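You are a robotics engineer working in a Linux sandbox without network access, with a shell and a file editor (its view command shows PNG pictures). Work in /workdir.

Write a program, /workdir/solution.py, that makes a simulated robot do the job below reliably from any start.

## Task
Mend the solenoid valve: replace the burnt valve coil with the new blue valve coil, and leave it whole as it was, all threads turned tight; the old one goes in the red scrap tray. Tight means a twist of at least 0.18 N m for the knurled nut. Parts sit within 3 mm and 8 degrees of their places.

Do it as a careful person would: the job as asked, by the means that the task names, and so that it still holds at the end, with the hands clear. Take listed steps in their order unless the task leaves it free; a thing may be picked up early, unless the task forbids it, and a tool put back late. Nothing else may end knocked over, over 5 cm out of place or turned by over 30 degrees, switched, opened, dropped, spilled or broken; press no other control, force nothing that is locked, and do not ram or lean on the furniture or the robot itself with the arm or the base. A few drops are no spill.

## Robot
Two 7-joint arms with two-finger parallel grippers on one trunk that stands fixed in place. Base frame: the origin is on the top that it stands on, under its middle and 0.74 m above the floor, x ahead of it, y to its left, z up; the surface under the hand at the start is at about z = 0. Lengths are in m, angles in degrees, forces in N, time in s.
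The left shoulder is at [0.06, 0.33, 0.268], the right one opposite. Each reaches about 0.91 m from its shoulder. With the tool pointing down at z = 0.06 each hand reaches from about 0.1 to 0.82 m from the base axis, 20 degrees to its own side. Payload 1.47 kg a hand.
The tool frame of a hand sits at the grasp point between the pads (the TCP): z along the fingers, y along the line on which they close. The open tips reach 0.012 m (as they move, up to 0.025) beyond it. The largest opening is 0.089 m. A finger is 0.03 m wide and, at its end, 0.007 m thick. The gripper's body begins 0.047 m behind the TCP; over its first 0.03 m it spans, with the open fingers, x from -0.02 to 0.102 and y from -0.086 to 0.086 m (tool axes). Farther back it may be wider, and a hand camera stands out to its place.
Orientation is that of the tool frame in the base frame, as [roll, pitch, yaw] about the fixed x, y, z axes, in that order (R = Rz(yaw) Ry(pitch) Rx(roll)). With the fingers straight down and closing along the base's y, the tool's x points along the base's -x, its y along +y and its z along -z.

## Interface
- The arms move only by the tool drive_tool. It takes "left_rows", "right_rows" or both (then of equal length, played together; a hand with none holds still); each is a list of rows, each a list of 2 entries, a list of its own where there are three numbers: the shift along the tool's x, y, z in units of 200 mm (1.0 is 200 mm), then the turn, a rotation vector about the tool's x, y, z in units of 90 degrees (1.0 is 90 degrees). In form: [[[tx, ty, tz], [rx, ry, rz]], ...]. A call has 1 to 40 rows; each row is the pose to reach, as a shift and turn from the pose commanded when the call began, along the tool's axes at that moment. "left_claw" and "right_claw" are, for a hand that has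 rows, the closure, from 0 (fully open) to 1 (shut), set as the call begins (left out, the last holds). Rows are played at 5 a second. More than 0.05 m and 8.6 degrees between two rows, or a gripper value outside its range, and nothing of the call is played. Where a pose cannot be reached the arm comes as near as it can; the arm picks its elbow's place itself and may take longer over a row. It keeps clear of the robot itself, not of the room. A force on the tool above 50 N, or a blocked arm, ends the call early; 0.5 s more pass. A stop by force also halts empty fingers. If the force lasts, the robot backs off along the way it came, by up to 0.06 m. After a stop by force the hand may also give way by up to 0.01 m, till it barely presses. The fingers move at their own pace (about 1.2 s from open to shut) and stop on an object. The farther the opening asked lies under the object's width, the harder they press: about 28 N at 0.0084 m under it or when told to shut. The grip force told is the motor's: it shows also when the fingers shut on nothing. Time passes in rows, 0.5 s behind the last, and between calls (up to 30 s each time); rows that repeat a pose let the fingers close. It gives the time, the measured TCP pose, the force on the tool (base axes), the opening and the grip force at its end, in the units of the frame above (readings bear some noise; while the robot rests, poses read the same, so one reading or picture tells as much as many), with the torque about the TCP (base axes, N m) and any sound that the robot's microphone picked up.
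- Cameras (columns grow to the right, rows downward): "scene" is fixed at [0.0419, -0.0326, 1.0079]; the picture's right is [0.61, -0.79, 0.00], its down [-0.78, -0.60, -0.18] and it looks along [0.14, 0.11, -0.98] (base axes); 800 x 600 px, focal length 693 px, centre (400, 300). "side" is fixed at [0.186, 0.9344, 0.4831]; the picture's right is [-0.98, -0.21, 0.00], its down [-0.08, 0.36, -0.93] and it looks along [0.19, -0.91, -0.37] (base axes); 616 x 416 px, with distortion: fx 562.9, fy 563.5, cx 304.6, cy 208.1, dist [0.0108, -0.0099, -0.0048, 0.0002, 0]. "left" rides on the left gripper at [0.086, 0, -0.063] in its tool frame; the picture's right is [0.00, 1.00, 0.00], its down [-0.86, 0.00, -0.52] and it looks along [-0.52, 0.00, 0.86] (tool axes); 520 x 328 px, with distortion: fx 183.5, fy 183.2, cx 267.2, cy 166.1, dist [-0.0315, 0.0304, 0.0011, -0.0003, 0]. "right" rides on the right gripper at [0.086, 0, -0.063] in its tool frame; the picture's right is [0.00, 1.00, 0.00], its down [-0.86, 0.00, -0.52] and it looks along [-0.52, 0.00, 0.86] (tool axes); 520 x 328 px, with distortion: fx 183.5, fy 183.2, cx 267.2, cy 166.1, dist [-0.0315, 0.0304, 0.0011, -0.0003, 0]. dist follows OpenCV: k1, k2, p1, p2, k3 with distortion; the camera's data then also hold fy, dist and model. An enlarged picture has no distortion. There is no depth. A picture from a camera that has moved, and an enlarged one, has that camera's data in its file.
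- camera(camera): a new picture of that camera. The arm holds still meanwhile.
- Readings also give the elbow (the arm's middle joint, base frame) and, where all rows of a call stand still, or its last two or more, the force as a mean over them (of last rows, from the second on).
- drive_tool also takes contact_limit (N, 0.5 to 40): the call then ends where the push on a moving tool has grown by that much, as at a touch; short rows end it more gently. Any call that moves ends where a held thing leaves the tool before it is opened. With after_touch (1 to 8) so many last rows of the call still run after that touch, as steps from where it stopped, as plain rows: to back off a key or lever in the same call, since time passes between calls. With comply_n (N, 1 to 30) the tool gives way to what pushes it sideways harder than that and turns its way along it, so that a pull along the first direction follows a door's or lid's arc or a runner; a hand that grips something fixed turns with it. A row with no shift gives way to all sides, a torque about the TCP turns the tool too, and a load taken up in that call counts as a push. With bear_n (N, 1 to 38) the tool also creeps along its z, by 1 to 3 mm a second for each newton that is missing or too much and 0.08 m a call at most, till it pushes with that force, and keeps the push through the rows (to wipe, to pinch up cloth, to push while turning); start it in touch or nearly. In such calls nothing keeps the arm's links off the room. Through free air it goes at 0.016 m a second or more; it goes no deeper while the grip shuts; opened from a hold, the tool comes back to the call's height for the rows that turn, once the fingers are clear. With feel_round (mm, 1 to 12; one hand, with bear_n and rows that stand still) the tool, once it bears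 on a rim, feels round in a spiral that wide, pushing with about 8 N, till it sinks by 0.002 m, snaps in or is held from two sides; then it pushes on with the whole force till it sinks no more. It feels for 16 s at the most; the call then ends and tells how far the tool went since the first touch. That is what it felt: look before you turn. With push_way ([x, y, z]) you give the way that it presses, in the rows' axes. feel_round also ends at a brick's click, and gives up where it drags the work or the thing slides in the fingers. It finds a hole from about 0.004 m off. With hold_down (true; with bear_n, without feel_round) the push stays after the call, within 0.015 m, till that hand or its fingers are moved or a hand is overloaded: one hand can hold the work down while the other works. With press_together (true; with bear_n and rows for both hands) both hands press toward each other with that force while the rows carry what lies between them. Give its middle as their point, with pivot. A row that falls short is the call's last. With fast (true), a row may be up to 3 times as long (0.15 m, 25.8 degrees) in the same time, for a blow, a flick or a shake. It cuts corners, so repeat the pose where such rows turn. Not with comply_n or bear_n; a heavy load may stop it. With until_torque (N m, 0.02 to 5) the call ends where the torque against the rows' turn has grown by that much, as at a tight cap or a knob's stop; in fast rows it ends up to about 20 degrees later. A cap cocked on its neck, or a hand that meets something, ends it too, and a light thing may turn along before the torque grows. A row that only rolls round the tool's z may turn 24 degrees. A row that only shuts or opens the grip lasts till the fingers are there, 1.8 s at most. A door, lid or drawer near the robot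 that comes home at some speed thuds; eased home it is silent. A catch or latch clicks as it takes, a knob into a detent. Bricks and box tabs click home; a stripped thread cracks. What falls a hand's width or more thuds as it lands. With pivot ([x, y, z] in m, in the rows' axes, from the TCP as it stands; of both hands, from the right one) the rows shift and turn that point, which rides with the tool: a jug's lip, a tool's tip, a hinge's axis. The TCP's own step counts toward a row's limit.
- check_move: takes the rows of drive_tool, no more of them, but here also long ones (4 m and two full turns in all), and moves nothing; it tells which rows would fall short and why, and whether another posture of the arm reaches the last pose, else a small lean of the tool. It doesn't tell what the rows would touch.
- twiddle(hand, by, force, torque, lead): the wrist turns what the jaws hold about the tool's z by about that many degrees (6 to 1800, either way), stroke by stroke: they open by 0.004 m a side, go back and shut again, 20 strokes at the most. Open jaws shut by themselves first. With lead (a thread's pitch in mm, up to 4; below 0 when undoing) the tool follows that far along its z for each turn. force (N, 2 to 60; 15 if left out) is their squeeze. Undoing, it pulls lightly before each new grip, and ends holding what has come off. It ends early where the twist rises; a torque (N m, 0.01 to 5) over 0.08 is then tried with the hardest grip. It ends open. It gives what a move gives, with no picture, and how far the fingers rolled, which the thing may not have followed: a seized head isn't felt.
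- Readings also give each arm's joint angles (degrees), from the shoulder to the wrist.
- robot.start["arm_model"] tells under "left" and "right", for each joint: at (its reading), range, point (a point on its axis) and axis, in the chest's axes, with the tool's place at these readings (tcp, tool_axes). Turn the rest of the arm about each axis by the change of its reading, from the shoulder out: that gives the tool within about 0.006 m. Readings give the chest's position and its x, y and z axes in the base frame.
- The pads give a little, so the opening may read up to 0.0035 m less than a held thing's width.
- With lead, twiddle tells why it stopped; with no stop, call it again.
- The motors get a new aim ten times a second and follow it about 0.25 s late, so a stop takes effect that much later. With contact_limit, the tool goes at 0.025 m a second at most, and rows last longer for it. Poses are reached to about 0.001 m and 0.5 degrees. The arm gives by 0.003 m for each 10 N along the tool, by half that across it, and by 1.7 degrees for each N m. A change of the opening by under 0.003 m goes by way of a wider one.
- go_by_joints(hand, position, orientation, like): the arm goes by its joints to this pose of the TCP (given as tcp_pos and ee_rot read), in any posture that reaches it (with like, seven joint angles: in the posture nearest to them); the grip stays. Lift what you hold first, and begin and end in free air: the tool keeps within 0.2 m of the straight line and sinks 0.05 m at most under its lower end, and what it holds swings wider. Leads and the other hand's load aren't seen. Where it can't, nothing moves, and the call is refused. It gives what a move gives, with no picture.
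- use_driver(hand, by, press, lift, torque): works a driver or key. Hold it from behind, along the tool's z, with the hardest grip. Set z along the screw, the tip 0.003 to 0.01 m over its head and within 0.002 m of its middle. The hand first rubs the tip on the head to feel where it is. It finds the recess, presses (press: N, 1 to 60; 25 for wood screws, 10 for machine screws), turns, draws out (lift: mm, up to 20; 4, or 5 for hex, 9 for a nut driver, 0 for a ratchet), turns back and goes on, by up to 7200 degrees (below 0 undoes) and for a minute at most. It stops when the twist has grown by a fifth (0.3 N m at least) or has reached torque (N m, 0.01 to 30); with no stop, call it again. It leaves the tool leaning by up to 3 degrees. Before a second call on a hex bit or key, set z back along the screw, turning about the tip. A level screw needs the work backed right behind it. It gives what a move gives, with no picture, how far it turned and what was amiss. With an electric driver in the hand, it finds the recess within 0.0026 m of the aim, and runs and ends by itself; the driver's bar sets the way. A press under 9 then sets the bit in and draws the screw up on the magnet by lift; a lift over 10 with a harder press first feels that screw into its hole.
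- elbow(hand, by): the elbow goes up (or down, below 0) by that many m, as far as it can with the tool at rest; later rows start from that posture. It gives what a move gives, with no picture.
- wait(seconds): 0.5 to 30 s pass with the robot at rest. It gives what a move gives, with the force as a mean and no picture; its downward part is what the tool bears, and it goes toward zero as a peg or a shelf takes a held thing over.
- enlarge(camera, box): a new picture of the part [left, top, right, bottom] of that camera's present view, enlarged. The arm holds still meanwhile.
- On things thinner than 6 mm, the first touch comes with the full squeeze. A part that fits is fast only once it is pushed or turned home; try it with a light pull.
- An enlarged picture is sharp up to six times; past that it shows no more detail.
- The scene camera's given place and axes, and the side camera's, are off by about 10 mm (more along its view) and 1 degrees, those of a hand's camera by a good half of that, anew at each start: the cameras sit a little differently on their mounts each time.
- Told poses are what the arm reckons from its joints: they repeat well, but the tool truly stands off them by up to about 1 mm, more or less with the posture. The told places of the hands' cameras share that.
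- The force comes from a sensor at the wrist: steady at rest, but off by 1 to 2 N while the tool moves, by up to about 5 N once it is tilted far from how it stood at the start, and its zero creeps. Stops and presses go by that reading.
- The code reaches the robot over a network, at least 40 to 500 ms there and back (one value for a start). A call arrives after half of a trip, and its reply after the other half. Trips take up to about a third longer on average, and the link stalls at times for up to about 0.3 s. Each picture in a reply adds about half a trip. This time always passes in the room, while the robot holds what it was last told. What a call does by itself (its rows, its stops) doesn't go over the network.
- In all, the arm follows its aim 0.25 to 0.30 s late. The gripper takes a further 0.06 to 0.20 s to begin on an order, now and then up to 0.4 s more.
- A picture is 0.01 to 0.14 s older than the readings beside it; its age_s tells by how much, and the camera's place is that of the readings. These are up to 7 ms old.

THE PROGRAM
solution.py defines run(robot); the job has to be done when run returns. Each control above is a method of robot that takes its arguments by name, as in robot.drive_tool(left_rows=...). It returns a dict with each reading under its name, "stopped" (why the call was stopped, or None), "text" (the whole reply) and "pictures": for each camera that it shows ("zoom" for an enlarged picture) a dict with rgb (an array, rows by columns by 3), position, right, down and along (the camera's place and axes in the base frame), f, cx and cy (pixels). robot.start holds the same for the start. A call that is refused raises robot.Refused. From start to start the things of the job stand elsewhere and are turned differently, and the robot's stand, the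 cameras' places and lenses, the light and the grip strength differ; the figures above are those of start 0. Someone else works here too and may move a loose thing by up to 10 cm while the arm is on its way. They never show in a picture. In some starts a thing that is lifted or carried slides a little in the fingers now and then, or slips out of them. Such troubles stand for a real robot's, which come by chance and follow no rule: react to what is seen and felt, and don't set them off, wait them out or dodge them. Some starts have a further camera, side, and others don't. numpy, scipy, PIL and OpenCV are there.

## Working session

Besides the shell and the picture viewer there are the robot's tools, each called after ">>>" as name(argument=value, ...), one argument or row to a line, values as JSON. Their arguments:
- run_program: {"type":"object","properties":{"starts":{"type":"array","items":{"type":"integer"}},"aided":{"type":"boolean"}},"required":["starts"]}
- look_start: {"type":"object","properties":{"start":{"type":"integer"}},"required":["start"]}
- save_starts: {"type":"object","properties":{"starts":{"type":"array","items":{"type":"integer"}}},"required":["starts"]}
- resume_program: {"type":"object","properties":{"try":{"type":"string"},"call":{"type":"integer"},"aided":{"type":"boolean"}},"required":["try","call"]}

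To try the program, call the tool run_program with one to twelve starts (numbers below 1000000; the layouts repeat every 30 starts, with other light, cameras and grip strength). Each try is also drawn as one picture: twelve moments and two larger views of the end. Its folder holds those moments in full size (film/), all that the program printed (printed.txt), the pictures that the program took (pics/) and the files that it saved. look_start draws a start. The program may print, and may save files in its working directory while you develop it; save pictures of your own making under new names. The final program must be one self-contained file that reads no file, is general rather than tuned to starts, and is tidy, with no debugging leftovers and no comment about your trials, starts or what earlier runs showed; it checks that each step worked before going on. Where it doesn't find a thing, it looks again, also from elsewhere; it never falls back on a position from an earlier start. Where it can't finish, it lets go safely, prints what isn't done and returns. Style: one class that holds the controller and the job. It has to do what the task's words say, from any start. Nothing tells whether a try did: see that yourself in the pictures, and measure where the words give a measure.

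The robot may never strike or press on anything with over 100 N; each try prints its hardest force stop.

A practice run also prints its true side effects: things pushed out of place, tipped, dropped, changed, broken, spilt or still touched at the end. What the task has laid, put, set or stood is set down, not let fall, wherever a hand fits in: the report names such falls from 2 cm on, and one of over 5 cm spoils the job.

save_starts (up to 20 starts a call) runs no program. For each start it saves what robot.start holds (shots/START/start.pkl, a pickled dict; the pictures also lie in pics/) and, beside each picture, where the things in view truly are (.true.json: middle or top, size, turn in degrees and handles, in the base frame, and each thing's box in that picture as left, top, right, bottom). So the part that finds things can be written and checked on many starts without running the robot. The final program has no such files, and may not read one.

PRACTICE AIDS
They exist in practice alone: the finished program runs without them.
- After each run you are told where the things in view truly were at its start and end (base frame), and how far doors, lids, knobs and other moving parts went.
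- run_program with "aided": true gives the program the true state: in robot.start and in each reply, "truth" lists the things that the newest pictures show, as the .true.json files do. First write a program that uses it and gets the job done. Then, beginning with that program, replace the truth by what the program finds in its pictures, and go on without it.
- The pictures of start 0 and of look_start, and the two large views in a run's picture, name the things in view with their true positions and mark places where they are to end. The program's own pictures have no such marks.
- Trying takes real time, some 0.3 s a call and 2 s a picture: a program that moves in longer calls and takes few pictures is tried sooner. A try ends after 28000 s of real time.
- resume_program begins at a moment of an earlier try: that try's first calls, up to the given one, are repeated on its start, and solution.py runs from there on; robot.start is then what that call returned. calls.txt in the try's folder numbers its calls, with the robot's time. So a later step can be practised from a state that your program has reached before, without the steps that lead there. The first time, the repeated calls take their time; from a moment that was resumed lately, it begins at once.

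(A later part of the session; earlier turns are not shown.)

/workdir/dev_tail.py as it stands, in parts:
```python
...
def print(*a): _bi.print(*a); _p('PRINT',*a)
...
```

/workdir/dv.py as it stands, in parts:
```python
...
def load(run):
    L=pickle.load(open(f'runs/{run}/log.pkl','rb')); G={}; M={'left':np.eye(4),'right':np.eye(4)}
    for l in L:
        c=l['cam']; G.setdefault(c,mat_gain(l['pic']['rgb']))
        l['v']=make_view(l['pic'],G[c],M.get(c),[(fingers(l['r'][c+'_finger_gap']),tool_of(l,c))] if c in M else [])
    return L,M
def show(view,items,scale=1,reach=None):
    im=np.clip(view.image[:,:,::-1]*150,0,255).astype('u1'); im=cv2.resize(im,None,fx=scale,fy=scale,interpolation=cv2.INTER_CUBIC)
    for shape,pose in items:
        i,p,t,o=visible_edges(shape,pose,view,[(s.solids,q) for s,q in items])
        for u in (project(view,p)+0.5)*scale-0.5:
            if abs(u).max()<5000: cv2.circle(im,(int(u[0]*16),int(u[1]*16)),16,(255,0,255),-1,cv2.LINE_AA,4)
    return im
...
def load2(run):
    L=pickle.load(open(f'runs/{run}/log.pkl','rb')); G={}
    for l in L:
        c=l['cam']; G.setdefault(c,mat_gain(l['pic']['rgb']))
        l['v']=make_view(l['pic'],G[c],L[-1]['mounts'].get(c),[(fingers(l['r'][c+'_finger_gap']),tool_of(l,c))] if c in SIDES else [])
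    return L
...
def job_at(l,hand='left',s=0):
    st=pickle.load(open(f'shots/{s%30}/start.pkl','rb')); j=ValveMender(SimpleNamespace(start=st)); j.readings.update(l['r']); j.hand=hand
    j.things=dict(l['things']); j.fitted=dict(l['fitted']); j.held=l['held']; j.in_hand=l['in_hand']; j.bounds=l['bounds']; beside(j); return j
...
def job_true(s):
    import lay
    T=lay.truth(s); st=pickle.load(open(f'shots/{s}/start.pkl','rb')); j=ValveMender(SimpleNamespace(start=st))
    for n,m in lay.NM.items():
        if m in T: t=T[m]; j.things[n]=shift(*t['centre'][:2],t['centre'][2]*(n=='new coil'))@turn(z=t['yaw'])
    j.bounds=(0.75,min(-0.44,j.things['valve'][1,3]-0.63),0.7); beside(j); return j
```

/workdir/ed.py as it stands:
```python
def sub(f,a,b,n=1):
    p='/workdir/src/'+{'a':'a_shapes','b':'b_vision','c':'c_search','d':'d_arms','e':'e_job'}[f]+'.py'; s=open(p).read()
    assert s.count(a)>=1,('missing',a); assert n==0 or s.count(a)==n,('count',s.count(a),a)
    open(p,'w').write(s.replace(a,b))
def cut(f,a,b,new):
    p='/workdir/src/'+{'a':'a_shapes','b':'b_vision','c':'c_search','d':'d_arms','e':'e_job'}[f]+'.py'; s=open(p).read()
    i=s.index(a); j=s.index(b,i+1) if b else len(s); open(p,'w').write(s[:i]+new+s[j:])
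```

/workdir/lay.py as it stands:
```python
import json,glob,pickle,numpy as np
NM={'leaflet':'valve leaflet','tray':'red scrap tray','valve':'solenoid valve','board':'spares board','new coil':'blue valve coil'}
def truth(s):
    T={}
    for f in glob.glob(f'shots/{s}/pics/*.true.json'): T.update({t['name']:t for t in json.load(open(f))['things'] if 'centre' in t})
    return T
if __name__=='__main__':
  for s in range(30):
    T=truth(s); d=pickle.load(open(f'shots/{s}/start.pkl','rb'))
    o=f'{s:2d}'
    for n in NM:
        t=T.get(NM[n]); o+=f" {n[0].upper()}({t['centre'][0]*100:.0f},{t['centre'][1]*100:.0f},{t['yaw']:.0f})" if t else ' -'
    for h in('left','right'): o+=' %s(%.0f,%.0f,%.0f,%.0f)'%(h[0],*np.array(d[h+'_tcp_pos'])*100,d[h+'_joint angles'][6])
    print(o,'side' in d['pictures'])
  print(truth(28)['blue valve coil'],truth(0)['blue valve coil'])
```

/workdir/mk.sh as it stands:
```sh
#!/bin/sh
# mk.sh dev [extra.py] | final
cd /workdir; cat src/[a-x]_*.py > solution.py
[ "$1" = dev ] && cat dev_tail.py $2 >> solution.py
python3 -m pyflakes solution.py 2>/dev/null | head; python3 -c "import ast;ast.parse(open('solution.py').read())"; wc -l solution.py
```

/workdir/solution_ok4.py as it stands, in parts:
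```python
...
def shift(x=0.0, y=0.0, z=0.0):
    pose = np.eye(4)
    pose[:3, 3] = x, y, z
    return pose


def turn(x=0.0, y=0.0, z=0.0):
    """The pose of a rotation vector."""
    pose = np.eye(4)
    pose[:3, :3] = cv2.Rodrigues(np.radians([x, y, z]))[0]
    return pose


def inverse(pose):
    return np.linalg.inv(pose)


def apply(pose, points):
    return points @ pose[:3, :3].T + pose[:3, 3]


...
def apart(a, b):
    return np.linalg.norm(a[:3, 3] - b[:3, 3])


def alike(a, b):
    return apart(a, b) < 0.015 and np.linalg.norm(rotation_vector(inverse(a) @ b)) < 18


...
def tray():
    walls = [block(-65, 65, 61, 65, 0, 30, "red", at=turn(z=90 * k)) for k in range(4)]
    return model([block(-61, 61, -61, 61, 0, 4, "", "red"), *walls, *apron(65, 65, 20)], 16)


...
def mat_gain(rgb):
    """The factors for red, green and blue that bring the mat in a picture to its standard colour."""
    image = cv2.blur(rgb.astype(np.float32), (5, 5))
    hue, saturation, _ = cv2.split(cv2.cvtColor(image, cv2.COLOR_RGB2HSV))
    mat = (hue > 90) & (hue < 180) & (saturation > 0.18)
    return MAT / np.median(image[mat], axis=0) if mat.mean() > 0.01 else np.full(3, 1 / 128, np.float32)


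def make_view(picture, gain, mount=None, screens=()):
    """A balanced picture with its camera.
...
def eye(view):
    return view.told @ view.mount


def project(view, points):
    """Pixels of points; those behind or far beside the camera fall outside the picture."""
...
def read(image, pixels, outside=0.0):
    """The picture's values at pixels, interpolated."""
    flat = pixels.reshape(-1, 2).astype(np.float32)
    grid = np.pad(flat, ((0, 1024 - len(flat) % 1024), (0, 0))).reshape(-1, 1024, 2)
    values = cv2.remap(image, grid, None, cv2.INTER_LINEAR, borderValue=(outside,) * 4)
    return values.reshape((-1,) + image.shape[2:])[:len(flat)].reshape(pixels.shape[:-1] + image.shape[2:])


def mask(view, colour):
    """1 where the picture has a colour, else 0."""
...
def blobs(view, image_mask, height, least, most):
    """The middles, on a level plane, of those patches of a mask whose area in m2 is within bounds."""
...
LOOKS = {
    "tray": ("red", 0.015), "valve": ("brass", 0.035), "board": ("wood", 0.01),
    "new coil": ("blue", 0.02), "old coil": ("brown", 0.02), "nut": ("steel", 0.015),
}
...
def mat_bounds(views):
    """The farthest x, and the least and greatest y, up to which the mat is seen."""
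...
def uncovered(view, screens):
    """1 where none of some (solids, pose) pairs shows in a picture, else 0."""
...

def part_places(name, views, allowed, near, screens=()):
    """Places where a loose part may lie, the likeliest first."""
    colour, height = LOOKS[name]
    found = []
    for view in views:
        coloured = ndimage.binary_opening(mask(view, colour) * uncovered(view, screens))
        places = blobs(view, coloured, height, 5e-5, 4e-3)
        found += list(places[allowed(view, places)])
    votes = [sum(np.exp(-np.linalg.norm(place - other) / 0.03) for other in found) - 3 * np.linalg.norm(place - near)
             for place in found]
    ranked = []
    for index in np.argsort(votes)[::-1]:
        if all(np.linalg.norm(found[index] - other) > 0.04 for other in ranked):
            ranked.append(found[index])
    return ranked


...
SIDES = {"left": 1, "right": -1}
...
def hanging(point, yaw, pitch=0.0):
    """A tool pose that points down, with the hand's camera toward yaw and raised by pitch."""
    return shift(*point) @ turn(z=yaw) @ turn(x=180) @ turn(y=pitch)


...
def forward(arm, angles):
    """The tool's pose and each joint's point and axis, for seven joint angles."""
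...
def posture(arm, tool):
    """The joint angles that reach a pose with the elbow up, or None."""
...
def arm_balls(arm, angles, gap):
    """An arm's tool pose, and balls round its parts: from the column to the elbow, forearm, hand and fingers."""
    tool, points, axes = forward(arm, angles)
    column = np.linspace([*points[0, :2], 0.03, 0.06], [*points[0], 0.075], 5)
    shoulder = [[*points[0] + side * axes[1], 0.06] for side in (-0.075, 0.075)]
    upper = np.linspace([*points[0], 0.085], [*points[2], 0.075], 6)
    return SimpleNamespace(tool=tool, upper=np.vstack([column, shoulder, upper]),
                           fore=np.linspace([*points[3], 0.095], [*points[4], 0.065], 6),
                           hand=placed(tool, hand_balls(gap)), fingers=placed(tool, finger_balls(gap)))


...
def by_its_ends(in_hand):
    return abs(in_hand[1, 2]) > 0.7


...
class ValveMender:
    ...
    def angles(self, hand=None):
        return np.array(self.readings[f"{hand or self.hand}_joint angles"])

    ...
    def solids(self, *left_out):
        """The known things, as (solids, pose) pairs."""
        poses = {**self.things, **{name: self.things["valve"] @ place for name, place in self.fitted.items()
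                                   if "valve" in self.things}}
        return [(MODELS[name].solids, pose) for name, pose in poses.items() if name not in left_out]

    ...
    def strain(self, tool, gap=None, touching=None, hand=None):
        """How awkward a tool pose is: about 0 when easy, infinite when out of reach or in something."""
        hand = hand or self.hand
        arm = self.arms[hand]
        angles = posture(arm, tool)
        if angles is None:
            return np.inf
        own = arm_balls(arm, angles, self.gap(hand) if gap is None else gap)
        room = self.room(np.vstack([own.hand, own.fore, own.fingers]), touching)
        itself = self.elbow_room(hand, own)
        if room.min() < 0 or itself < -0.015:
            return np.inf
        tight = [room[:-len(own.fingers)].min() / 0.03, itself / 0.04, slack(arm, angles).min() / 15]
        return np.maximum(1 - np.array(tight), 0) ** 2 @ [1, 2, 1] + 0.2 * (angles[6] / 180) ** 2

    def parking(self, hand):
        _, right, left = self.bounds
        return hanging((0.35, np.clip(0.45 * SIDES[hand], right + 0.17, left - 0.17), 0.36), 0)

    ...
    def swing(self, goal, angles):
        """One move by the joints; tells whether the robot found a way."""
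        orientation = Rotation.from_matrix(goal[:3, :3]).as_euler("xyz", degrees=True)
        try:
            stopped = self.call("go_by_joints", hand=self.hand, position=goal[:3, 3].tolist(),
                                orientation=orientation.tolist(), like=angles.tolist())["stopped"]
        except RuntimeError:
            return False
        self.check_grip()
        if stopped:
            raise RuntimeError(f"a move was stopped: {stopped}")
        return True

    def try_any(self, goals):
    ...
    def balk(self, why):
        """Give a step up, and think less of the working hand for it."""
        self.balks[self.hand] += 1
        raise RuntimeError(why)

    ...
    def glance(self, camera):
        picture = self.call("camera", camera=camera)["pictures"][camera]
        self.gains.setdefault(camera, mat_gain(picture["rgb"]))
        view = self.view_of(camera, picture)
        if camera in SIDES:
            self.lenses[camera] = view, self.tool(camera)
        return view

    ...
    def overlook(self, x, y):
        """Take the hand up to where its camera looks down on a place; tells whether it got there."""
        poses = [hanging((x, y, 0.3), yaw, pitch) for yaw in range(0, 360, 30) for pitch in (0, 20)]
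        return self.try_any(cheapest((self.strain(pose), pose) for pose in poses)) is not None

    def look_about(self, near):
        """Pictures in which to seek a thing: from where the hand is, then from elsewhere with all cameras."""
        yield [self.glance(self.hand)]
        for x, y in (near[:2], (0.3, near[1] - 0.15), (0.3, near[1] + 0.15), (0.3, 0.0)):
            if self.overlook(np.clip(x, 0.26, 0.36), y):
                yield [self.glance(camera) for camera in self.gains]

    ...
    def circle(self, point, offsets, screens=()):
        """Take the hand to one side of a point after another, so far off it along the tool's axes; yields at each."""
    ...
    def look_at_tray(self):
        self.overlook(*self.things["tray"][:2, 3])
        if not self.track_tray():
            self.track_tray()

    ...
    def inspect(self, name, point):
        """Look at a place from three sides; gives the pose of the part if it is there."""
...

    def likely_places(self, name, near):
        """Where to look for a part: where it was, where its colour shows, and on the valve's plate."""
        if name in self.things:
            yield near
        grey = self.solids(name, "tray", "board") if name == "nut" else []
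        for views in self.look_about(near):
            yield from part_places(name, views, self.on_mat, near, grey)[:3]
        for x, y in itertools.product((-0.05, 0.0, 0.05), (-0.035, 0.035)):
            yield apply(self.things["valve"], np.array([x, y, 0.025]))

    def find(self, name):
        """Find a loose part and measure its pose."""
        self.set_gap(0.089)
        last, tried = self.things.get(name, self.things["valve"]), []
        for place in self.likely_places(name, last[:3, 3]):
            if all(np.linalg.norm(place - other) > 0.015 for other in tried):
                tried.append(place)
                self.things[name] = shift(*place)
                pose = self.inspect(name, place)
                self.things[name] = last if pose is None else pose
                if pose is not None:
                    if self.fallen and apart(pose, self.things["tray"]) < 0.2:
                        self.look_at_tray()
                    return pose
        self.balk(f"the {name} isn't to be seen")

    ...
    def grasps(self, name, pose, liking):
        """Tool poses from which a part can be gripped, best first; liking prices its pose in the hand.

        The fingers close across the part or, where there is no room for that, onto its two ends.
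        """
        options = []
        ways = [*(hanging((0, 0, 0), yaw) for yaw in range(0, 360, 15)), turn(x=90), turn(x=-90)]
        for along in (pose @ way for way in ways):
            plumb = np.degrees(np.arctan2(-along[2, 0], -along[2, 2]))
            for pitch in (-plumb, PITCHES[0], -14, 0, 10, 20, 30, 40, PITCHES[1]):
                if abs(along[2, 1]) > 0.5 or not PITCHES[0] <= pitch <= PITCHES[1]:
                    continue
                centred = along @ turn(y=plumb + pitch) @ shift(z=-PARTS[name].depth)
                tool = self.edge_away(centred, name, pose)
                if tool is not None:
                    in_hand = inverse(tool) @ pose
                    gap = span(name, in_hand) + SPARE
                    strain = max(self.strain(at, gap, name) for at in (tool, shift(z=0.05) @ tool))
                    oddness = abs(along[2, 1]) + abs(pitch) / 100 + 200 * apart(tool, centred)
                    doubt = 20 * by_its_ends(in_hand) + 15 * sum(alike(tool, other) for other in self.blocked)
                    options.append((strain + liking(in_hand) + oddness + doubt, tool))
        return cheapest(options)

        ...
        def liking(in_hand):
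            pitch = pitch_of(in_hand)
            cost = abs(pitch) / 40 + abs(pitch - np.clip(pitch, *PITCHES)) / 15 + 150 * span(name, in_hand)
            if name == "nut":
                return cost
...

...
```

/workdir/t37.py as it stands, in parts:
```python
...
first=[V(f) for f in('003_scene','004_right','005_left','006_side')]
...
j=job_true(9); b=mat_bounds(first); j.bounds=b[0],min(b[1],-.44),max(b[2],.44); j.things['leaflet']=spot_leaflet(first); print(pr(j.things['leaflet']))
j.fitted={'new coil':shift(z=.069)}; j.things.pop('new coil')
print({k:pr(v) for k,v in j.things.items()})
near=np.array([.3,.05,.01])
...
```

View /workdir/pics/m.png

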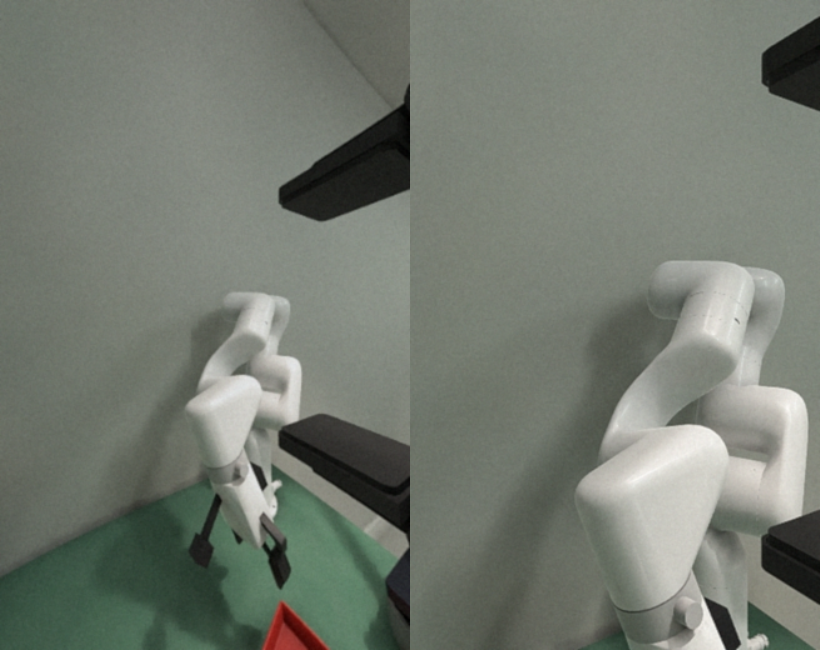

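```bash
cd /workdir && cat > t38.py <<'E'
from dv import *
import json
r='runs/039_start2019/pics/410_zoom'
d=json.load(open(r+'.json')); d['rgb']=cv2.imread(r+'.png')[:,:,::-1]; v=make_view(d,np.full(3,1/150,np.float32))
j=job_true(9); arm=j.arms['right']; q=np.array([27.2, -29.5, 7.0, 164.0, 26.5, 58.3, 14.0]); own=arm_balls(arm,q,.089)
T,P,A=forward(arm,q); print(A); print(forward(j.arms['left'],np.array([0,-20,0,140,0,60,0.]))[2]); print(forward(j.arms['right'],np.array([0,-20,0,140,0,60,0.]))[2])
s=1300/v.image.shape[1]; im=show(v,[],s)
def circ(b,c):
    u=project(v,b[:3])*s; z=apply(inverse(eye(v)),b[:3])[2]; cv2.circle(im,tuple(int(x) for x in u),max(2,int(b[3]*v.focus[0]/z*s)),c,1,cv2.LINE_AA)
for b in own.fore: circ(b,(0,0,255))
for b in own.hand[-3:]: circ(b,(0,255,0))
for t in np.arange(-.14,.141,.02): circ(np.r_[P[3]+t*A[3],0],(255,0,0)); circ(np.r_[P[5]+t*A[5],0],(255,0,0))
cv2.imwrite('pics/m.png',cv2.rotate(im,cv2.ROTATE_90_COUNTERCLOCKWISE)[400:])
import lay
for s in range(30):
    st=pickle.load(open(f'shots/{s}/start.pkl','rb')); T=lay.truth(s)
    vs=[make_view(p,mat_gain(p['rgb'])) for p in st['pictures'].values()]
    print(s,np.array(T['solenoid valve']['centre'][:2]) if 'solenoid valve' in T else None,np.array(mat_bounds(vs)))
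E
python3 t38.py; grep -h "= survey" runs/*/out.txt | cut -c1-45 | sort | uniq | wc -l
```

```text
[[ 0.    0.    1.  ]
 [-0.46  0.89  0.  ]
 [-0.44 -0.23  0.87]
 [-0.55  0.83 -0.06]
 [ 0.62  0.36 -0.7 ]
 [-0.24  0.93  0.26]
 [-0.31  0.18 -0.93]]
[[ 0.    0.   -1.  ]
 [ 0.    1.    0.  ]
 [ 0.34 -0.   -0.94]
 [ 0.    1.   -0.  ]
 [-0.87  0.    0.5 ]
 [ 0.    1.    0.  ]
 [ 0.   -0.    1.  ]]
[[ 0.    0.    1.  ]
 [-0.    1.    0.  ]
 [-0.34 -0.    0.94]
 [-0.    1.    0.  ]
 [ 0.87  0.   -0.5 ]
 [-0.    1.    0.  ]
 [ 0.   -0.   -1.  ]]
0 [0.19 0.08] [ 0.68 -0.56  0.76]
1 [0.15 0.03] [ 0.59 -0.66  0.72]
2 [0.19 0.16] [ 0.65 -0.45  0.88]
3 [0.39 0.17] [ 0.75 -0.46  0.85]
4 [0.21 0.04] [ 0.69 -0.59  0.75]
5 [0.34 0.13] [ 0.7  -0.59  0.74]
6 [0.34 0.19] [ 0.69 -0.47  0.86]
7 [0.24 0.19] [ 0.74 -0.47  0.87]
8 [ 0.31 -0.05] [ 0.69 -0.68  0.68]
9 [0.24 0.2 ] [ 0.68 -0.45  0.9 ]
10 [0.18 0.1 ] [ 0.75 -0.6   0.76]
11 [0.16 0.04] [ 0.73 -0.64  0.71]
12 [0.19 0.08] [ 0.72 -0.64  0.72]
13 [0.37 0.04] [ 0.74 -0.62  0.69]
14 [0.32 0.03] [ 0.69 -0.66  0.65]
15 [0.27 0.13] [ 0.69 -0.58  0.76]
16 [0.26 0.2 ] [ 0.69 -0.5   0.87]
17 [0.27 0.07] [ 0.74 -0.63  0.72]
18 [0.23 0.13] [ 0.63 -0.48  0.8 ]
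19 [0.28 0.16] [ 0.73 -0.46  0.88]
20 [ 0.29 -0.02] [ 0.68 -0.7   0.66]
21 [0.36 0.17] [ 0.73 -0.49  0.86]
22 [0.18 0.16] [ 0.74 -0.53  0.83]
23 [0.35 0.14] [ 0.7  -0.51  0.84]
24 [0.29 0.05] [ 0.71 -0.56  0.81]
25 [0.35 0.09] [ 0.68 -0.58  0.76]
26 [ 0.17 -0.2 ] [ 0.73 -0.83  0.48]
27 [0.32 0.07] [ 0.68 -0.6   0.74]
28 [0.24 0.06] [ 0.74 -0.64  0.71]
29 [0.26 0.14] [ 0.72 -0.5   0.83]
67
```

View /workdir/pics/m.png

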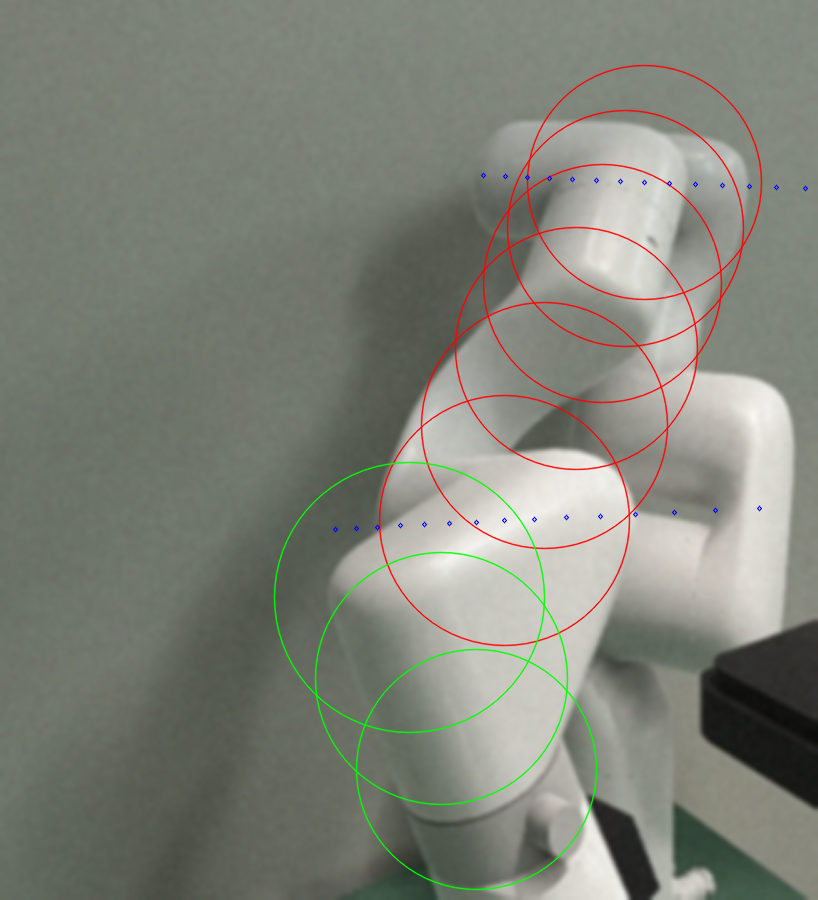

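```bash
cd /workdir && for f in runs/*/out.txt; do s=$(echo $f | sed 's/.*start//; s/\/.*//'); grep -h "= survey" $f | sed 's/.*None \[//; s/\].*//' | awk -v s=$s '{print s%30, $1,$2,$3}'; done | sort -n | uniq | awk '{a[$1]=a[$1]" | "$2" "$3" "$4} END{for(k=0;k<30;k++) print k,a[k]}' | cut -c1-110
cat > t39.py <<'E'
from dv import *
import os
S=[]
for f in sorted(glob.glob('runs/*/log.pkl')):
    r=f.split('/')[1]
    if int(r[:3])<14: continue
    try: L=pickle.load(open(f,'rb'))
    except Exception: continue
    if not L or 'tag' not in L[0]: continue
    idx=[i for i,l in enumerate(L) if 'look_about' in l['tag'] and 'find' in l['tag']]
    if idx: print(r,[(i,L[i]['cam'][0:2]) for i in idx],L[idx[0]]['tag'])
E
python3 t39.py; grep -h "part_places nut" runs/*/out.txt | wc -l;  grep -l "part_places nut" runs/*/out.txt
```

```text
0  | 0.69 -0.58 0.76 | 0.69 -0.59 0.75 | 0.69 -0.59 0.76
1  | 0.58 -0.62 0.7 | 0.58 -0.62 0.71 | 0.59 -0.61 0.73 | 0.59 -0.63 0.72 | 0.59 -0.64 0.71
2  | 0.64 -0.47 0.89 | 0.64 -0.48 0.89
3  | 0.73 -0.44 0.85 | 0.73 -0.47 0.87 | 0.73 -0.48 0.87 | 0.78 -0.5 0.85
4  | 0.7 -0.59 0.81
5  | 0.68 -0.57 0.76
6  | 0.68 -0.47 0.86 | 0.68 -0.48 0.85
7  | 0.71 -0.46 0.84 | 0.73 -0.48 0.86
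8  | 0.69 -0.67 0.65
9  | 0.68 -0.47 0.86 | 0.69 -0.47 0.86 | 0.69 -0.48 0.88 | 0.7 -0.51 0.86 | 0.72 -0.48 0.89 | 0.74 -0.45 0.87
10  | 0.72 -0.58 0.77 | 0.74 -0.57 0.75
11  | 0.72 -0.62 0.71 | 0.72 -0.63 0.7 | 0.76 -0.6 0.71
12  | 0.68 -0.61 0.7 | 0.68 -0.62 0.71
13  | 0.72 -0.64 0.7 | 0.72 -0.65 0.7
14  | 0.69 -0.69 0.64
15  | 0.68 -0.57 0.74 | 0.69 -0.61 0.77
16  | 0.68 -0.48 0.86 | 0.7 -0.49 0.85
17  | 0.71 -0.62 0.72 | 0.75 -0.64 0.72
18  | 0.63 -0.51 0.82 | 0.64 -0.52 0.83
19  | 0.71 -0.48 0.86
20  | 0.68 -0.69 0.65 | 0.71 -0.68 0.7
21  | 0.71 -0.47 0.86
22  | 0.72 -0.54 0.8 | 0.75 -0.54 0.8
23  | 0.67 -0.51 0.8 | 0.67 -0.52 0.8 | 0.68 -0.52 0.81 | 0.69 -0.54 0.81
24  | 0.68 -0.58 0.76 | 0.69 -0.6 0.77
25  | 0.68 -0.58 0.76 | 0.69 -0.58 0.75
26  | 0.71 -0.86 0.51 | 0.75 -0.83 0.51 | 0.78 -0.83 0.52
27  | 0.67 -0.57 0.76 | 0.68 -0.6 0.74
28  | 0.71 -0.63 0.73 | 0.73 -0.63 0.71 | 0.74 -0.63 0.7
29  | 0.77 -0.54 0.86
017_start112 [(60, 'le')] fetch/find/likely_places/look_about
017_start93 [(41, 'le')] fetch/find/likely_places/look_about
018_start104 [(46, 'le')] fetch/find/likely_places/look_about
018_start109 [(47, 'le'), (56, 'le')] fetch/find/likely_places/look_about
018_start113 [(46, 'le')] fetch/find/likely_places/look_about
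018_start114 [(59, 'le')] fetch/find/likely_places/look_about
018_start115 [(50, 'le'), (75, 'le')] fetch/find/likely_places/look_about
021_start61 [(47, 'le'), (57, 'le'), (138, 'le'), (158, 'le'), (176, 'le')] fetch/find/likely_places/look_about
021_start63 [(47, 'le'), (57, 'le')] fetch/find/likely_places/look_about
021_start64 [(48, 'le'), (58, 'le'), (93, 'le')] fetch/find/likely_places/look_about
021_start65 [(47, 'le'), (69, 'le'), (129, 'le'), (139, 'le'), (140, 'sc'), (141, 'ri'), (142, 'le'), (143, 'si')] fetch/find/likely_places/look_about
021_start70 [(47, 'le'), (70, 'le')] fetch/find/likely_places/look_about
021_start73 [(48, 'le'), (64, 'le')] fetch/find/likely_places/look_about
021_start75 [(47, 'le'), (57, 'le'), (67, 'le'), (68, 'sc'), (69, 'ri'), (70, 'le'), (71, 'si'), (110, 'ri'), (120, 'ri'), (153, 'ri')] fetch/find/likely_places/look_about
021_start86 [(47, 'ri'), (56, 'ri'), (72, 'ri')] fetch/find/likely_places/look_about
023_start131 [(42, 'le'), (51, 'le')] fetch/find/likely_places/look_about
025_start66 [(39, 'le')] scrap_old_coil/find/likely_places/look_about
025_start69 [(39, 'le'), (43, 'sc'), (44, 'ri'), (45, 'le'), (46, 'si'), (61, 'le'), (62, 'sc'), (63, 'ri'), (64, 'le'), (65, 'si')] scrap_old_coil/find/likely_places/look_about
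025_start72 [(38, 'le'), (45, 'sc'), (46, 'ri'), (47, 'le'), (48, 'si'), (58, 'le'), (65, 'sc'), (66, 'ri'), (67, 'le'), (68, 'si'), (78, 'le'), (109, 'le')] scrap_old_coil/find/likely_places/look_about
025_start76 [(39, 'le'), (49, 'le'), (59, 'le')] scrap_old_coil/find/likely_places/look_about
025_start77 [(39, 'le'), (60, 'le'), (67, 'sc'), (68, 'ri'), (69, 'le'), (70, 'si')] scrap_old_coil/find/likely_places/look_about
025_start80 [(39, 'le'), (50, 'le'), (60, 'le')] scrap_old_coil/find/likely_places/look_about
025_start83 [(39, 'le'), (49, 'le'), (59, 'le'), (94, 'le')] scrap_old_coil/find/likely_places/look_about
025_start84 [(39, 'le'), (49, 'le')] scrap_old_coil/find/likely_places/look_about
026_start66 [(6, 'le')] scrap_old_coil/find/likely_places/look_about
027_start84 [(6, 'le')] scrap_old_coil/find/likely_places/look_about
032_start180 [(65, 'le')] fetch/find/likely_places/look_about
032_start181 [(46, 'le')] fetch/find/likely_places/look_about
032_start189 [(78, 'le'), (79, 'sc'), (80, 'ri'), (81, 'le'), (82, 'si')] fetch/find/likely_places/look_about
28
runs/010_start27/out.txt
runs/011_start30/out.txt
runs/011_start39/out.txt
runs/013_start65/out.txt
runs/013_start70/out.txt
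runs/013_start73/out.txt
runs/013_start75/out.txt
runs/013_start86/out.txt
runs/017_start112/out.txt
runs/018_start114/out.txt
runs/021_start61/out.txt
runs/021_start64/out.txt
runs/021_start65/out.txt
runs/021_start75/out.txt
runs/025_start72/out.txt
runs/025_start83/out.txt
runs/032_start180/out.txt
runs/032_start189/out.txt
```

```bash
cd /workdir && grep -l "leant" runs/*/out.txt; grep -h -o "the [a-z]* [a-z ]* leant[^']*" runs/*/out.txt | sort | uniq -c; cat > t40.py <<'E'
from dv import *
import re
j=job_true(9); arm=j.arms['right']
def hy(q): T,P,A=forward(arm,q); return (P[3]-0.09*A[3])[1]-0.045
print('blocked',hy(np.array([27.2, -29.5, 7.0, 164.0, 26.5, 58.3, 14.0])))
for s in (2,3,6,7,9,16,19,21,0,1,26):
    st=pickle.load(open(f'shots/{s}/start.pkl','rb')); q0=np.array(st['right_joint angles'])
    f=[f for f in sorted(glob.glob('runs/*/log.pkl')) if int(f.split('start')[1].split('/')[0])%30==s and 17<=int(f[5:8]) and 'survey' in open(f[:-7]+'out.txt').read(300)]
    if not f: print(s,st['right_tcp_pos'],round(hy(q0),3)); continue
    L=pickle.load(open(f[-1],'rb')); q1=np.array(L[0]['r']['right_joint angles']); b=L[-1]['bounds']; out=[]
    for x,y in ((.35,max(-.45,b[1]+.17)),(.35,-.33),(.40,-.33),(.43,-.33)):
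        q2=posture(arm,hanging((x,y,.36),0)); out.append((round(hy(q2),3),round(min(hy(q) for q in np.linspace(q1,q2,16)),3)))
    print(s,st['right_tcp_pos'],round(hy(q0),3),round(hy(q1),3),round(b[1],3),np.array(out).round(3).tolist())
E
python3 t40.py
```

```text
runs/008_start18/out.txt
runs/008_start21/out.txt
runs/008_start29/out.txt
      1 the right forearm leant on something, up to 10 N
      1 the right forearm leant on something, up to 12 N
      1 the right forearm leant on something, up to 13 N
      1 the right forearm leant on something, up to 16 N
      3 the right forearm leant on something, up to 17 N
      2 the right forearm leant on something, up to 18 N
      1 the right forearm leant on something, up to 30 N
      1 the right forearm leant on something, up to 57 N
      1 the right forearm leant on something, up to 60 N
blocked -0.4896295389401755
2 [0.4555, 0.0816, 0.2883] -0.337
3 [0.388, 0.0553, 0.2894] -0.374 -0.374 -0.443 [[-0.487, -0.488], [-0.465, -0.476], [-0.465, -0.47], [-0.465, -0.467]]
6 [0.3892, 0.0387, 0.2908] -0.385 -0.405 -0.483 [[-0.472, -0.474], [-0.465, -0.469], [-0.465, -0.466], [-0.465, -0.465]]
7 [0.3844, 0.0753, 0.3628] -0.356 -0.402 -0.479 [[-0.474, -0.474], [-0.465, -0.467], [-0.465, -0.465], [-0.465, -0.465]]
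9 [0.4582, 0.0649, 0.2643] -0.347 -0.367 -0.48 [[-0.474, -0.48], [-0.465, -0.476], [-0.465, -0.47], [-0.465, -0.467]]
16 [0.3871, 0.058, 0.3129] -0.373 -0.38 -0.479 [[-0.474, -0.48], [-0.465, -0.476], [-0.465, -0.47], [-0.465, -0.467]]
19 [0.4624, 0.0118, 0.3309] -0.38 -0.353 -0.485 [[-0.472, -0.478], [-0.465, -0.475], [-0.465, -0.469], [-0.465, -0.467]]
21 [0.3899, 0.0358, 0.3009] -0.387 -0.404 -0.473 [[-0.476, -0.477], [-0.465, -0.471], [-0.465, -0.467], [-0.465, -0.466]]
0 [0.3905, -0.0301, 0.314] -0.427 -0.401 -0.588 [[-0.427, -0.46], [-0.465, -0.471], [-0.465, -0.467], [-0.465, -0.466]]
1 [0.4809, -0.0979, 0.3244] -0.428 -0.446 -0.622 [[-0.417, -0.476], [-0.465, -0.486], [-0.465, -0.477], [-0.465, -0.472]]
26 [0.3344, -0.4999, 0.3571] -0.345 -0.36 -0.827 [[-0.417, -0.417], [-0.465, -0.465], [-0.465, -0.465], [-0.465, -0.465]]
```

```bash
cd /workdir && grep -n -A4 "def alike" src/a_shapes.py; sed -n 596,640p src/e_job.py; grep -n "blocked\|overlook\|look_about\|\.bounds" src/e_job.py; cat e7.py; cat e6.py
```

```text
67:def alike(a, b):
68-    return apart(a, b) < 0.015 and np.linalg.norm(rotation_vector(inverse(a) @ b)) < 18
69-
70-
71-def about(pose, rotation):

    def hold_over(self, places, pitch):
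        """Bring the held part over the first of some places at which it can be set down."""
        options = []
        for (rank, place), yaw in itertools.product(enumerate(places), range(0, 360, 30)):
            tool = hanging(place, yaw, pitch) @ shift(*-self.in_hand[:3, 3])
            tool = shift(z=place[2] - self.underside(tool)) @ tool
            detour = abs(wrap(yaw - heading(self.tool()[:3, 0]))) / 900
            strain = max(self.strain(at, self.gap() + 0.016) for at in (shift(z=0.006) @ tool, tool @ shift(z=-0.04)))
            options.append((strain + 0.05 * rank + detour, shift(z=0.03) @ tool))
        self.travel_to_any(cheapest(options))

    def set_down(self, level):
        """Lower the held part gently onto a surface at some height, and let go."""
        for _ in range(3):
            self.track_held()
            if 0.002 < self.feel(shift(z=level - self.underside(self.tool()) - 0.01) @ self.tool()) < 0.016:
                return self.release()
        self.uneven.append(self.tool()[:2, 3])
        raise RuntimeError(f"the {self.held} didn't come to rest where it should")

    def put_aside(self):
        """Stand the held part, if there is one, on the bare mat, as upright as the grip allows."""
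        if self.held:
            self.hold_over(self.free_places(), np.clip(pitch_of(self.in_hand), *PITCHES))
            self.set_down(0.0)

    def fitting_cost(self, name, in_hand, yaw):
        """How awkward it is to put a part, held so, on the stem with some turn; infinite if it can't be done."""
        part = PARTS[name]
        askew = not PITCHES[0] - 5 < pitch_of(in_hand) < 45
        if askew or by_its_ends(in_hand) or span(name, in_hand) > part.width + 0.003:
            return np.inf
        strain = max(self.strain(self.on_stem(height, yaw) @ inverse(in_hand), part.width + 0.016, name)
                     for height in (part.rest, STEM_TOP + part.half + 0.02))
        return strain + (name != "nut" and yaw != 0) * (0.5 + abs(yaw) / 200)

    def fitting_turns(self):
        """The turns with which the held part can go on the stem, best first."""
        return cheapest((self.fitting_cost(self.held, self.in_hand, yaw), yaw) for yaw in range(-180, 180, 15))

    def fetch(self, name):
        """Get a part into the fingers so that it can go on the stem, setting it down for a new grip if need be."""
        def liking(in_hand):
            pitch = pitch_of(in_hand)
60:        self.bounds = None
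65:        self.blocked = []
124:        back, right, left = self.bounds
148:        _, right, left = self.bounds
307:        back, right, left = self.bounds
311:    def overlook(self, x, y):
316:    def look_about(self, near):
320:            if self.overlook(np.clip(x, 0.26, 0.36), y):
336:        if not any(self.recognise(name, views) for views in self.look_about(near)):
373:        self.overlook(*self.things["valve"][:2, 3])
424:        self.overlook(*self.things["tray"][:2, 3])
462:        for views in self.look_about(near):
504:                    doubt = 20 * by_its_ends(in_hand) + 15 * sum(alike(tool, other) for other in self.blocked)
536:            self.blocked.append(grasp)
738:        self.bounds = back, min(right, -0.44), max(left, 0.44)
748:        for views in itertools.chain([views], self.look_about(near)):
930:        if self.bounds:
def _main(j):
    rng=np.random.default_rng(int(abs(j.tool()[0,3])*1e4)); left=[3]; H=ValveMender.hold_over_tray; name='old coil'
    def hot(j):
        if not left[0]: return H(j)
        left[0]-=1; f=rng.uniform(0.1,0.7); v=j.things['valve'][:3,3]*(1-f)+f*j.things['tray'][:3,3]
        P=[hanging((v[0]+rng.uniform(0,.05),v[1],0.15),y,rng.choice([0,0,50])) for y in range(0,360,30)]
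        j.travel_to_any([p for p in P if j.strain(p)<0.7]); p=j.tool()@j.in_hand; j.held=None; j.tray_home=j.tray_home if j.fallen else j.things['tray']; j.fallen=True; j.set_gap(0.06); j.things[name]=shift(*p[:2,3],PARTS[name].half)
        j.call('wait',seconds=2); j.glance(j.hand); t=_T[_NM[name]]; raise RuntimeError('TEST DROP %s %s'%(t['centre'],t.get('tilt')))
    ValveMender.hold_over_tray=hot
    j.mend()
def _main(j):
    rng=np.random.default_rng(int(abs(j.tool()[0,3])*1e4))
    def drops(name,n):
        def fetch(): j.fetch(name)
        for k in range(n):
            ok=j.attempt(fetch,5); t=_T[_NM[name]]
            print('TEST',name,k,ok,'tilt',t.get('tilt'))
            if not ok: return False
            v=j.things['valve'][:3,3]; P=[hanging((v[0]+rng.uniform(-.04,.1),v[1]+rng.uniform(-.12,.12),0.15),y,rng.choice([0,0,50])) for y in range(0,360,30)]
            j.travel_to_any([p for p in P if j.strain(p)<0.5]); p=j.tool()@j.in_hand; j.held=None; j.tray_home=j.tray_home if j.fallen else j.things['tray']; j.fallen=True; j.set_gap(0.06); j.things[name]=shift(*p[:2,3],PARTS[name].half)
            j.call('wait',seconds=2); j.glance(j.hand); t=_T[_NM[name]]; print('DROPPED',(inverse(j.things['valve'])@shift(*t['centre']))[:3,3]*1000,t.get('tilt'))
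        return True
    all(j.attempt(s) for s in(j.survey,j.take_nut_off,j.scrap_old_coil)) and drops('new coil',3) and j.attempt(j.fit_new_coil)
    j.attempt(j.put_aside)
    drops('nut',3) and 'new coil' in j.fitted and j.attempt(j.fit_nut) and print('MENDED')
```

```bash
cd /workdir && cp -r src src_bak6 && python3 - <<'E'
from ed import *
sub('d','''    return SimpleNamespace(tool=tool, upper=np.vstack([column, shoulder, upper]),
                           fore=np.linspace([*points[3], 0.095], [*points[4], 0.065], 6),
''','''    fore = np.linspace([*points[3], 0.095], [*points[4], 0.065], 6)
    motor = [*points[3] - 0.09 * axes[3], 0.045]
    return SimpleNamespace(tool=tool, upper=np.vstack([column, shoulder, upper]), fore=np.vstack([fore, motor]),
''')
sub('e','''self.bounds = back, min(right, -0.44), max(left, 0.44)''','''self.bounds = back, min(right + 0.03, -0.485), max(left - 0.03, 0.485)''')
sub('e','''hanging((0.35, np.clip(0.45 * SIDES[hand], right + 0.17, left - 0.17), 0.36), 0)''','''hanging((0.4, np.clip(0.45 * SIDES[hand], right + 0.155, left - 0.155), 0.36), 0)''')
sub('e','''        return np.maximum(1 - np.array(tight), 0) ** 2 @ [1, 2, 1] + 0.2 * (angles[6] / 180) ** 2
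''','''        stops = sum(alike(tool, other) for other in self.blocked)
        return np.maximum(1 - np.array(tight), 0) ** 2 @ [1, 2, 1] + 0.2 * (angles[6] / 180) ** 2 + 15 * stops
''')
sub('e','''                    oddness = abs(along[2, 1]) + abs(pitch) / 100 + 200 * apart(tool, centred)
                    doubt = 20 * by_its_ends(in_hand) + 15 * sum(alike(tool, other) for other in self.blocked)
                    options.append((strain + liking(in_hand) + oddness + doubt, tool))
''','''                    oddness = abs(along[2, 1]) + abs(pitch) / 100 + 200 * apart(tool, centred)
                    options.append((strain + liking(in_hand) + oddness + 20 * by_its_ends(in_hand), tool))
''')
sub('e','''        if stopped:
            raise RuntimeError(f"a move was stopped: {stopped}")
''','''        if stopped:
            self.blocked.append(goal)
            self.balk(f"a move was stopped: {stopped}")
''')
sub('e','''    def overlook(self, x, y):
        """Take the hand up to where its camera looks down on a place; tells whether it got there."""
        poses = [hanging((x, y, 0.3), yaw, pitch) for yaw in range(0, 360, 30) for pitch in (0, 20)]
''','''    def overlook(self, x, y, pitches=(0, 20)):
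        """Take the hand up to where its camera looks down on a place; tells whether it got there."""
        poses = [hanging((x, y, 0.3), yaw, pitch) for yaw in range(0, 360, 30) for pitch in pitches]
''')
sub('e','''        for x, y in (near[:2], (0.3, near[1] - 0.15), (0.3, near[1] + 0.15), (0.3, 0.0)):
            if self.overlook(np.clip(x, 0.26, 0.36), y):
''','''        for aside, pitches in [(0.0, (0, 20)), *itertools.product((-0.15, 0.15, -0.35, 0.35), [(30,)])]:
            if self.overlook(np.clip(near[0], 0.28, 0.36), near[1] + aside, pitches):
''')
sub('e','''    def likely_places(self, name, near):
        """Where to look for a part: where it was, where its colour shows, and on the valve's plate."""
        if name in self.things:
            yield near
        grey = self.solids(name, "tray", "board") if name == "nut" else []
        for views in self.look_about(near):
            yield from part_places(name, views, self.on_mat, near, grey)[:3]
''','''    def likely_places(self, name, near, tried):
        """Where to look for a part: where it was, where its colour shows, and on the valve's plate."""
        def untried(views):
            return [place for place in part_places(name, views, self.on_mat, near, grey)
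                    if all(np.linalg.norm(place - other) > 0.015 for other in tried)]

        grey = self.solids(name, "tray", "board") if name == "nut" else []
        if name in self.things:
            yield near
        for views in self.look_about(near):
            for place in untried(views)[:3]:
                yield place
                closer = untried([self.glance(self.hand)])
                yield from [other for other in closer if np.linalg.norm(other - place) < 0.08][:1]
''')
sub('e','''        for place in self.likely_places(name, last[:3, 3]):
            if all(np.linalg.norm(place - other) > 0.015 for other in tried):
                tried.append(place)
                self.things[name] = shift(*place)
                pose = self.inspect(name, place)
                self.things[name] = last if pose is None else pose
                if pose is not None:
                    if self.fallen and apart(pose, self.things["tray"]) < 0.2:
                        self.look_at_tray()
                    return pose
''','''        for place in self.likely_places(name, last[:3, 3], tried):
            tried.append(place)
            self.things[name] = shift(*place)
            try:
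                pose = self.inspect(name, place)
            finally:
                self.things[name] = last
            if pose is not None:
                self.things[name] = pose
                if self.fallen and apart(pose, self.things["tray"]) < 0.2:
                    self.look_at_tray()
                return pose
''')
sub('c','''def part_places(name, views, allowed, near, screens=()):
    """Places where a loose part may lie, the likeliest first."""
    colour, height = LOOKS[name]
    found = []
    for view in views:
        coloured = ndimage.binary_opening(mask(view, colour) * uncovered(view, screens))
        places = blobs(view, coloured, height, 5e-5, 4e-3)
        found += list(places[allowed(view, places)])
    votes = [sum(np.exp(-np.linalg.norm(place - other) / 0.03) for other in found) - 3 * np.linalg.norm(place - near)
             for place in found]
    ranked = []
    for index in np.argsort(votes)[::-1]:
        if all(np.linalg.norm(found[index] - other) > 0.04 for other in ranked):
            ranked.append(found[index])
    return ranked
''','''def bare_around(view, place):
    """The share of a ring round a place that shows the mat, the board or the tray."""
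    ring = place + 0.035 * np.array([turn(z=angle)[:3, 0] for angle in range(0, 360, 15)])
    return read(mask(view, "green") + mask(view, "wood") + mask(view, "red"), project(view, ring), 0.5).mean()


def part_places(name, views, allowed, near, screens=()):
    """Places where a loose part may lie, the likeliest first."""
    def doubt(place):
        votes = sum(weight * np.exp(-np.linalg.norm(place - other) / 0.03) for other, weight in found)
        return 1.5 * np.linalg.norm(place - near) - votes

    colour, height = LOOKS[name]
    found, ranked = [], []
    for view in views:
        coloured = ndimage.binary_opening(mask(view, colour) * uncovered(view, screens))
        places = blobs(view, coloured, height, 5e-5, 4e-3)
        found += [(place, 0.2 + bare_around(view, place) ** 2) for place in places[allowed(view, places)]]
    for place in sorted((place for place, _ in found), key=doubt):
        if all(np.linalg.norm(place - other) > 0.04 for other in ranked):
            ranked.append(place)
    return ranked
''')
E
./mk.sh final; awk 'length>120' solution.py
sed -i "s/j.fitted={'new coil'/j.things['old coil']=shift(.222,-.054,.023); j.fitted={'new coil'/" t37.py; python3 t37.py | grep "^2" | sed 's/array//g' | cut -c1-150
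cat > t39.py <<'E'
from dv import *
import importlib.util
old={}; exec(open('solution_ok4.py').read(),old)
NM={'new coil':'blue valve coil','old coil':'burnt valve coil','nut':'knurled nut'}
for f in sorted(glob.glob('runs/*/log.pkl')):
    r=f.split('/')[1]
    if int(r[:3]) not in (17,18,21,23,25,32): continue
    txt=open(f[:-7]+'out.txt').read().split('\n'); last=-1; C=[]; 
    for k,t in enumerate(txt):
        t=t.strip()
        if t.startswith('pic '): last=int(t.split()[1])
        if t.startswith('~ part_places'):
            name=next(n for n in NM if n in t[:26]); fin=next((u for u in txt[k:] if u.strip().startswith('= find')),None)
            if fin: C.append((last,name,np.array([float(x) for x in fin.split('<')[1].split()[:3]])/1000))
    if not C: continue
    L=load2(r)
    for i,name,true in C:
        l=L[i]; ix=[i]
        while L[ix[0]-1]['r'].get('left_tcp_pos')==l['r']['left_tcp_pos'] and L[ix[0]-1]['cam'] not in [L[k]['cam'] for k in ix] and L[ix[0]-1]['tag']==l['tag'] and ix[0]>0: ix.insert(0,ix[0]-1)
        l2=L[i+1] if i<4 else l
        j=job_at(l2); near=j.things.get('board' if i<4 else name,j.things['valve'])[:3,3]; grey=j.solids(name,'tray','board') if name=='nut' else []
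        res=[]
        for fn in (old['part_places'],part_places):
            P=fn(name,[L[k]['v'] for k in ix],j.on_mat,near,grey); d=[np.linalg.norm((p-true)[:2]) for p in P]
            k=next((k for k,x in enumerate(d) if x<.05),None); res.append((k,len(P),None if k is None else round(d[k]*1000)))
        if res[0][0]!=res[1][0] or res[1][0]!=0 or res[1][2]>25: print(r,i,name,len(ix),res)
E
python3 t39.py
```

```text
1720 solution.py
223 [([132., -81.]), ([ 476., -122.]), ([-15.,  34.]), ([ 6., 70.]), ([  57., -265.]), ([ 248., -205.]), ([41., 20.]), ([ -8., -21.]), ([172., 166.]),
245 [([126., -62.]), ([68., 30.]), ([ 476., -122.]), ([ 7., 42.]), ([-40.,  55.]), ([204., 311.]), ([ 248., -205.]), ([-32., -35.]), ([685.,  78.]), (
258 [([130., -77.]), ([ 476., -122.]), ([432.,  13.]), ([ 2., 21.]), ([ 7., 69.]), ([ 248., -205.]), ([ -9., -21.]), ([422., 376.]), ([-44.,  38.]), (
270 [([126., -62.]), ([ 476., -122.]), ([225., 109.]), ([-44.,  38.]), ([ 9., 40.]), ([-35., -40.]), ([ 248., -205.]), ([  66., -276.]), ([169., 170.]
017_start93 3 new coil 4 [(None, 1, None), (None, 1, None)]
018_start106 3 new coil 4 [(0, 1, 27), (0, 1, 27)]
018_start115 3 new coil 4 [(None, 1, None), (None, 1, None)]
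021_start65 139 nut 1 [(None, 1, None), (None, 1, None)]
021_start73 3 new coil 4 [(0, 1, 28), (0, 1, 28)]
021_start75 67 new coil 1 [(None, 0, None), (None, 0, None)]
021_start86 3 new coil 4 [(0, 2, 27), (0, 2, 27)]
023_start131 3 new coil 4 [(None, 1, None), (None, 1, None)]
025_start66 3 new coil 4 [(None, 1, None), (None, 1, None)]
025_start69 3 new coil 4 [(None, 2, None), (None, 2, None)]
025_start69 39 old coil 1 [(None, 1, None), (None, 1, None)]
025_start69 61 old coil 1 [(None, 0, None), (None, 0, None)]
025_start69 65 old coil 4 [(2, 4, 12), (1, 4, 12)]
025_start72 3 new coil 4 [(None, 1, None), (None, 1, None)]
025_start72 38 old coil 1 [(None, 2, None), (None, 2, None)]
025_start72 58 old coil 1 [(None, 2, None), (None, 2, None)]
025_start72 78 old coil 1 [(0, 2, 14), (1, 2, 14)]
025_start76 3 new coil 4 [(None, 1, None), (None, 1, None)]
025_start76 39 old coil 1 [(0, 2, 14), (1, 2, 14)]
025_start76 59 old coil 1 [(0, 1, 32), (0, 1, 32)]
025_start77 3 new coil 4 [(None, 1, None), (None, 1, None)]
025_start77 39 old coil 1 [(2, 3, 24), (2, 3, 24)]
025_start77 60 old coil 1 [(None, 2, None), (None, 2, None)]
025_start80 3 new coil 4 [(None, 1, None), (None, 1, None)]
025_start80 39 old coil 1 [(0, 2, 23), (1, 2, 23)]
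025_start83 3 new coil 4 [(None, 1, None), (None, 1, None)]
025_start83 59 old coil 1 [(0, 3, 6), (2, 3, 6)]
025_start84 3 new coil 4 [(None, 1, None), (None, 1, None)]
025_start84 49 old coil 1 [(0, 1, 31), (0, 1, 31)]
032_start189 3 new coil 4 [(None, 1, None), (None, 1, None)]
032_start189 78 nut 1 [(None, 0, None), (None, 0, None)]
```

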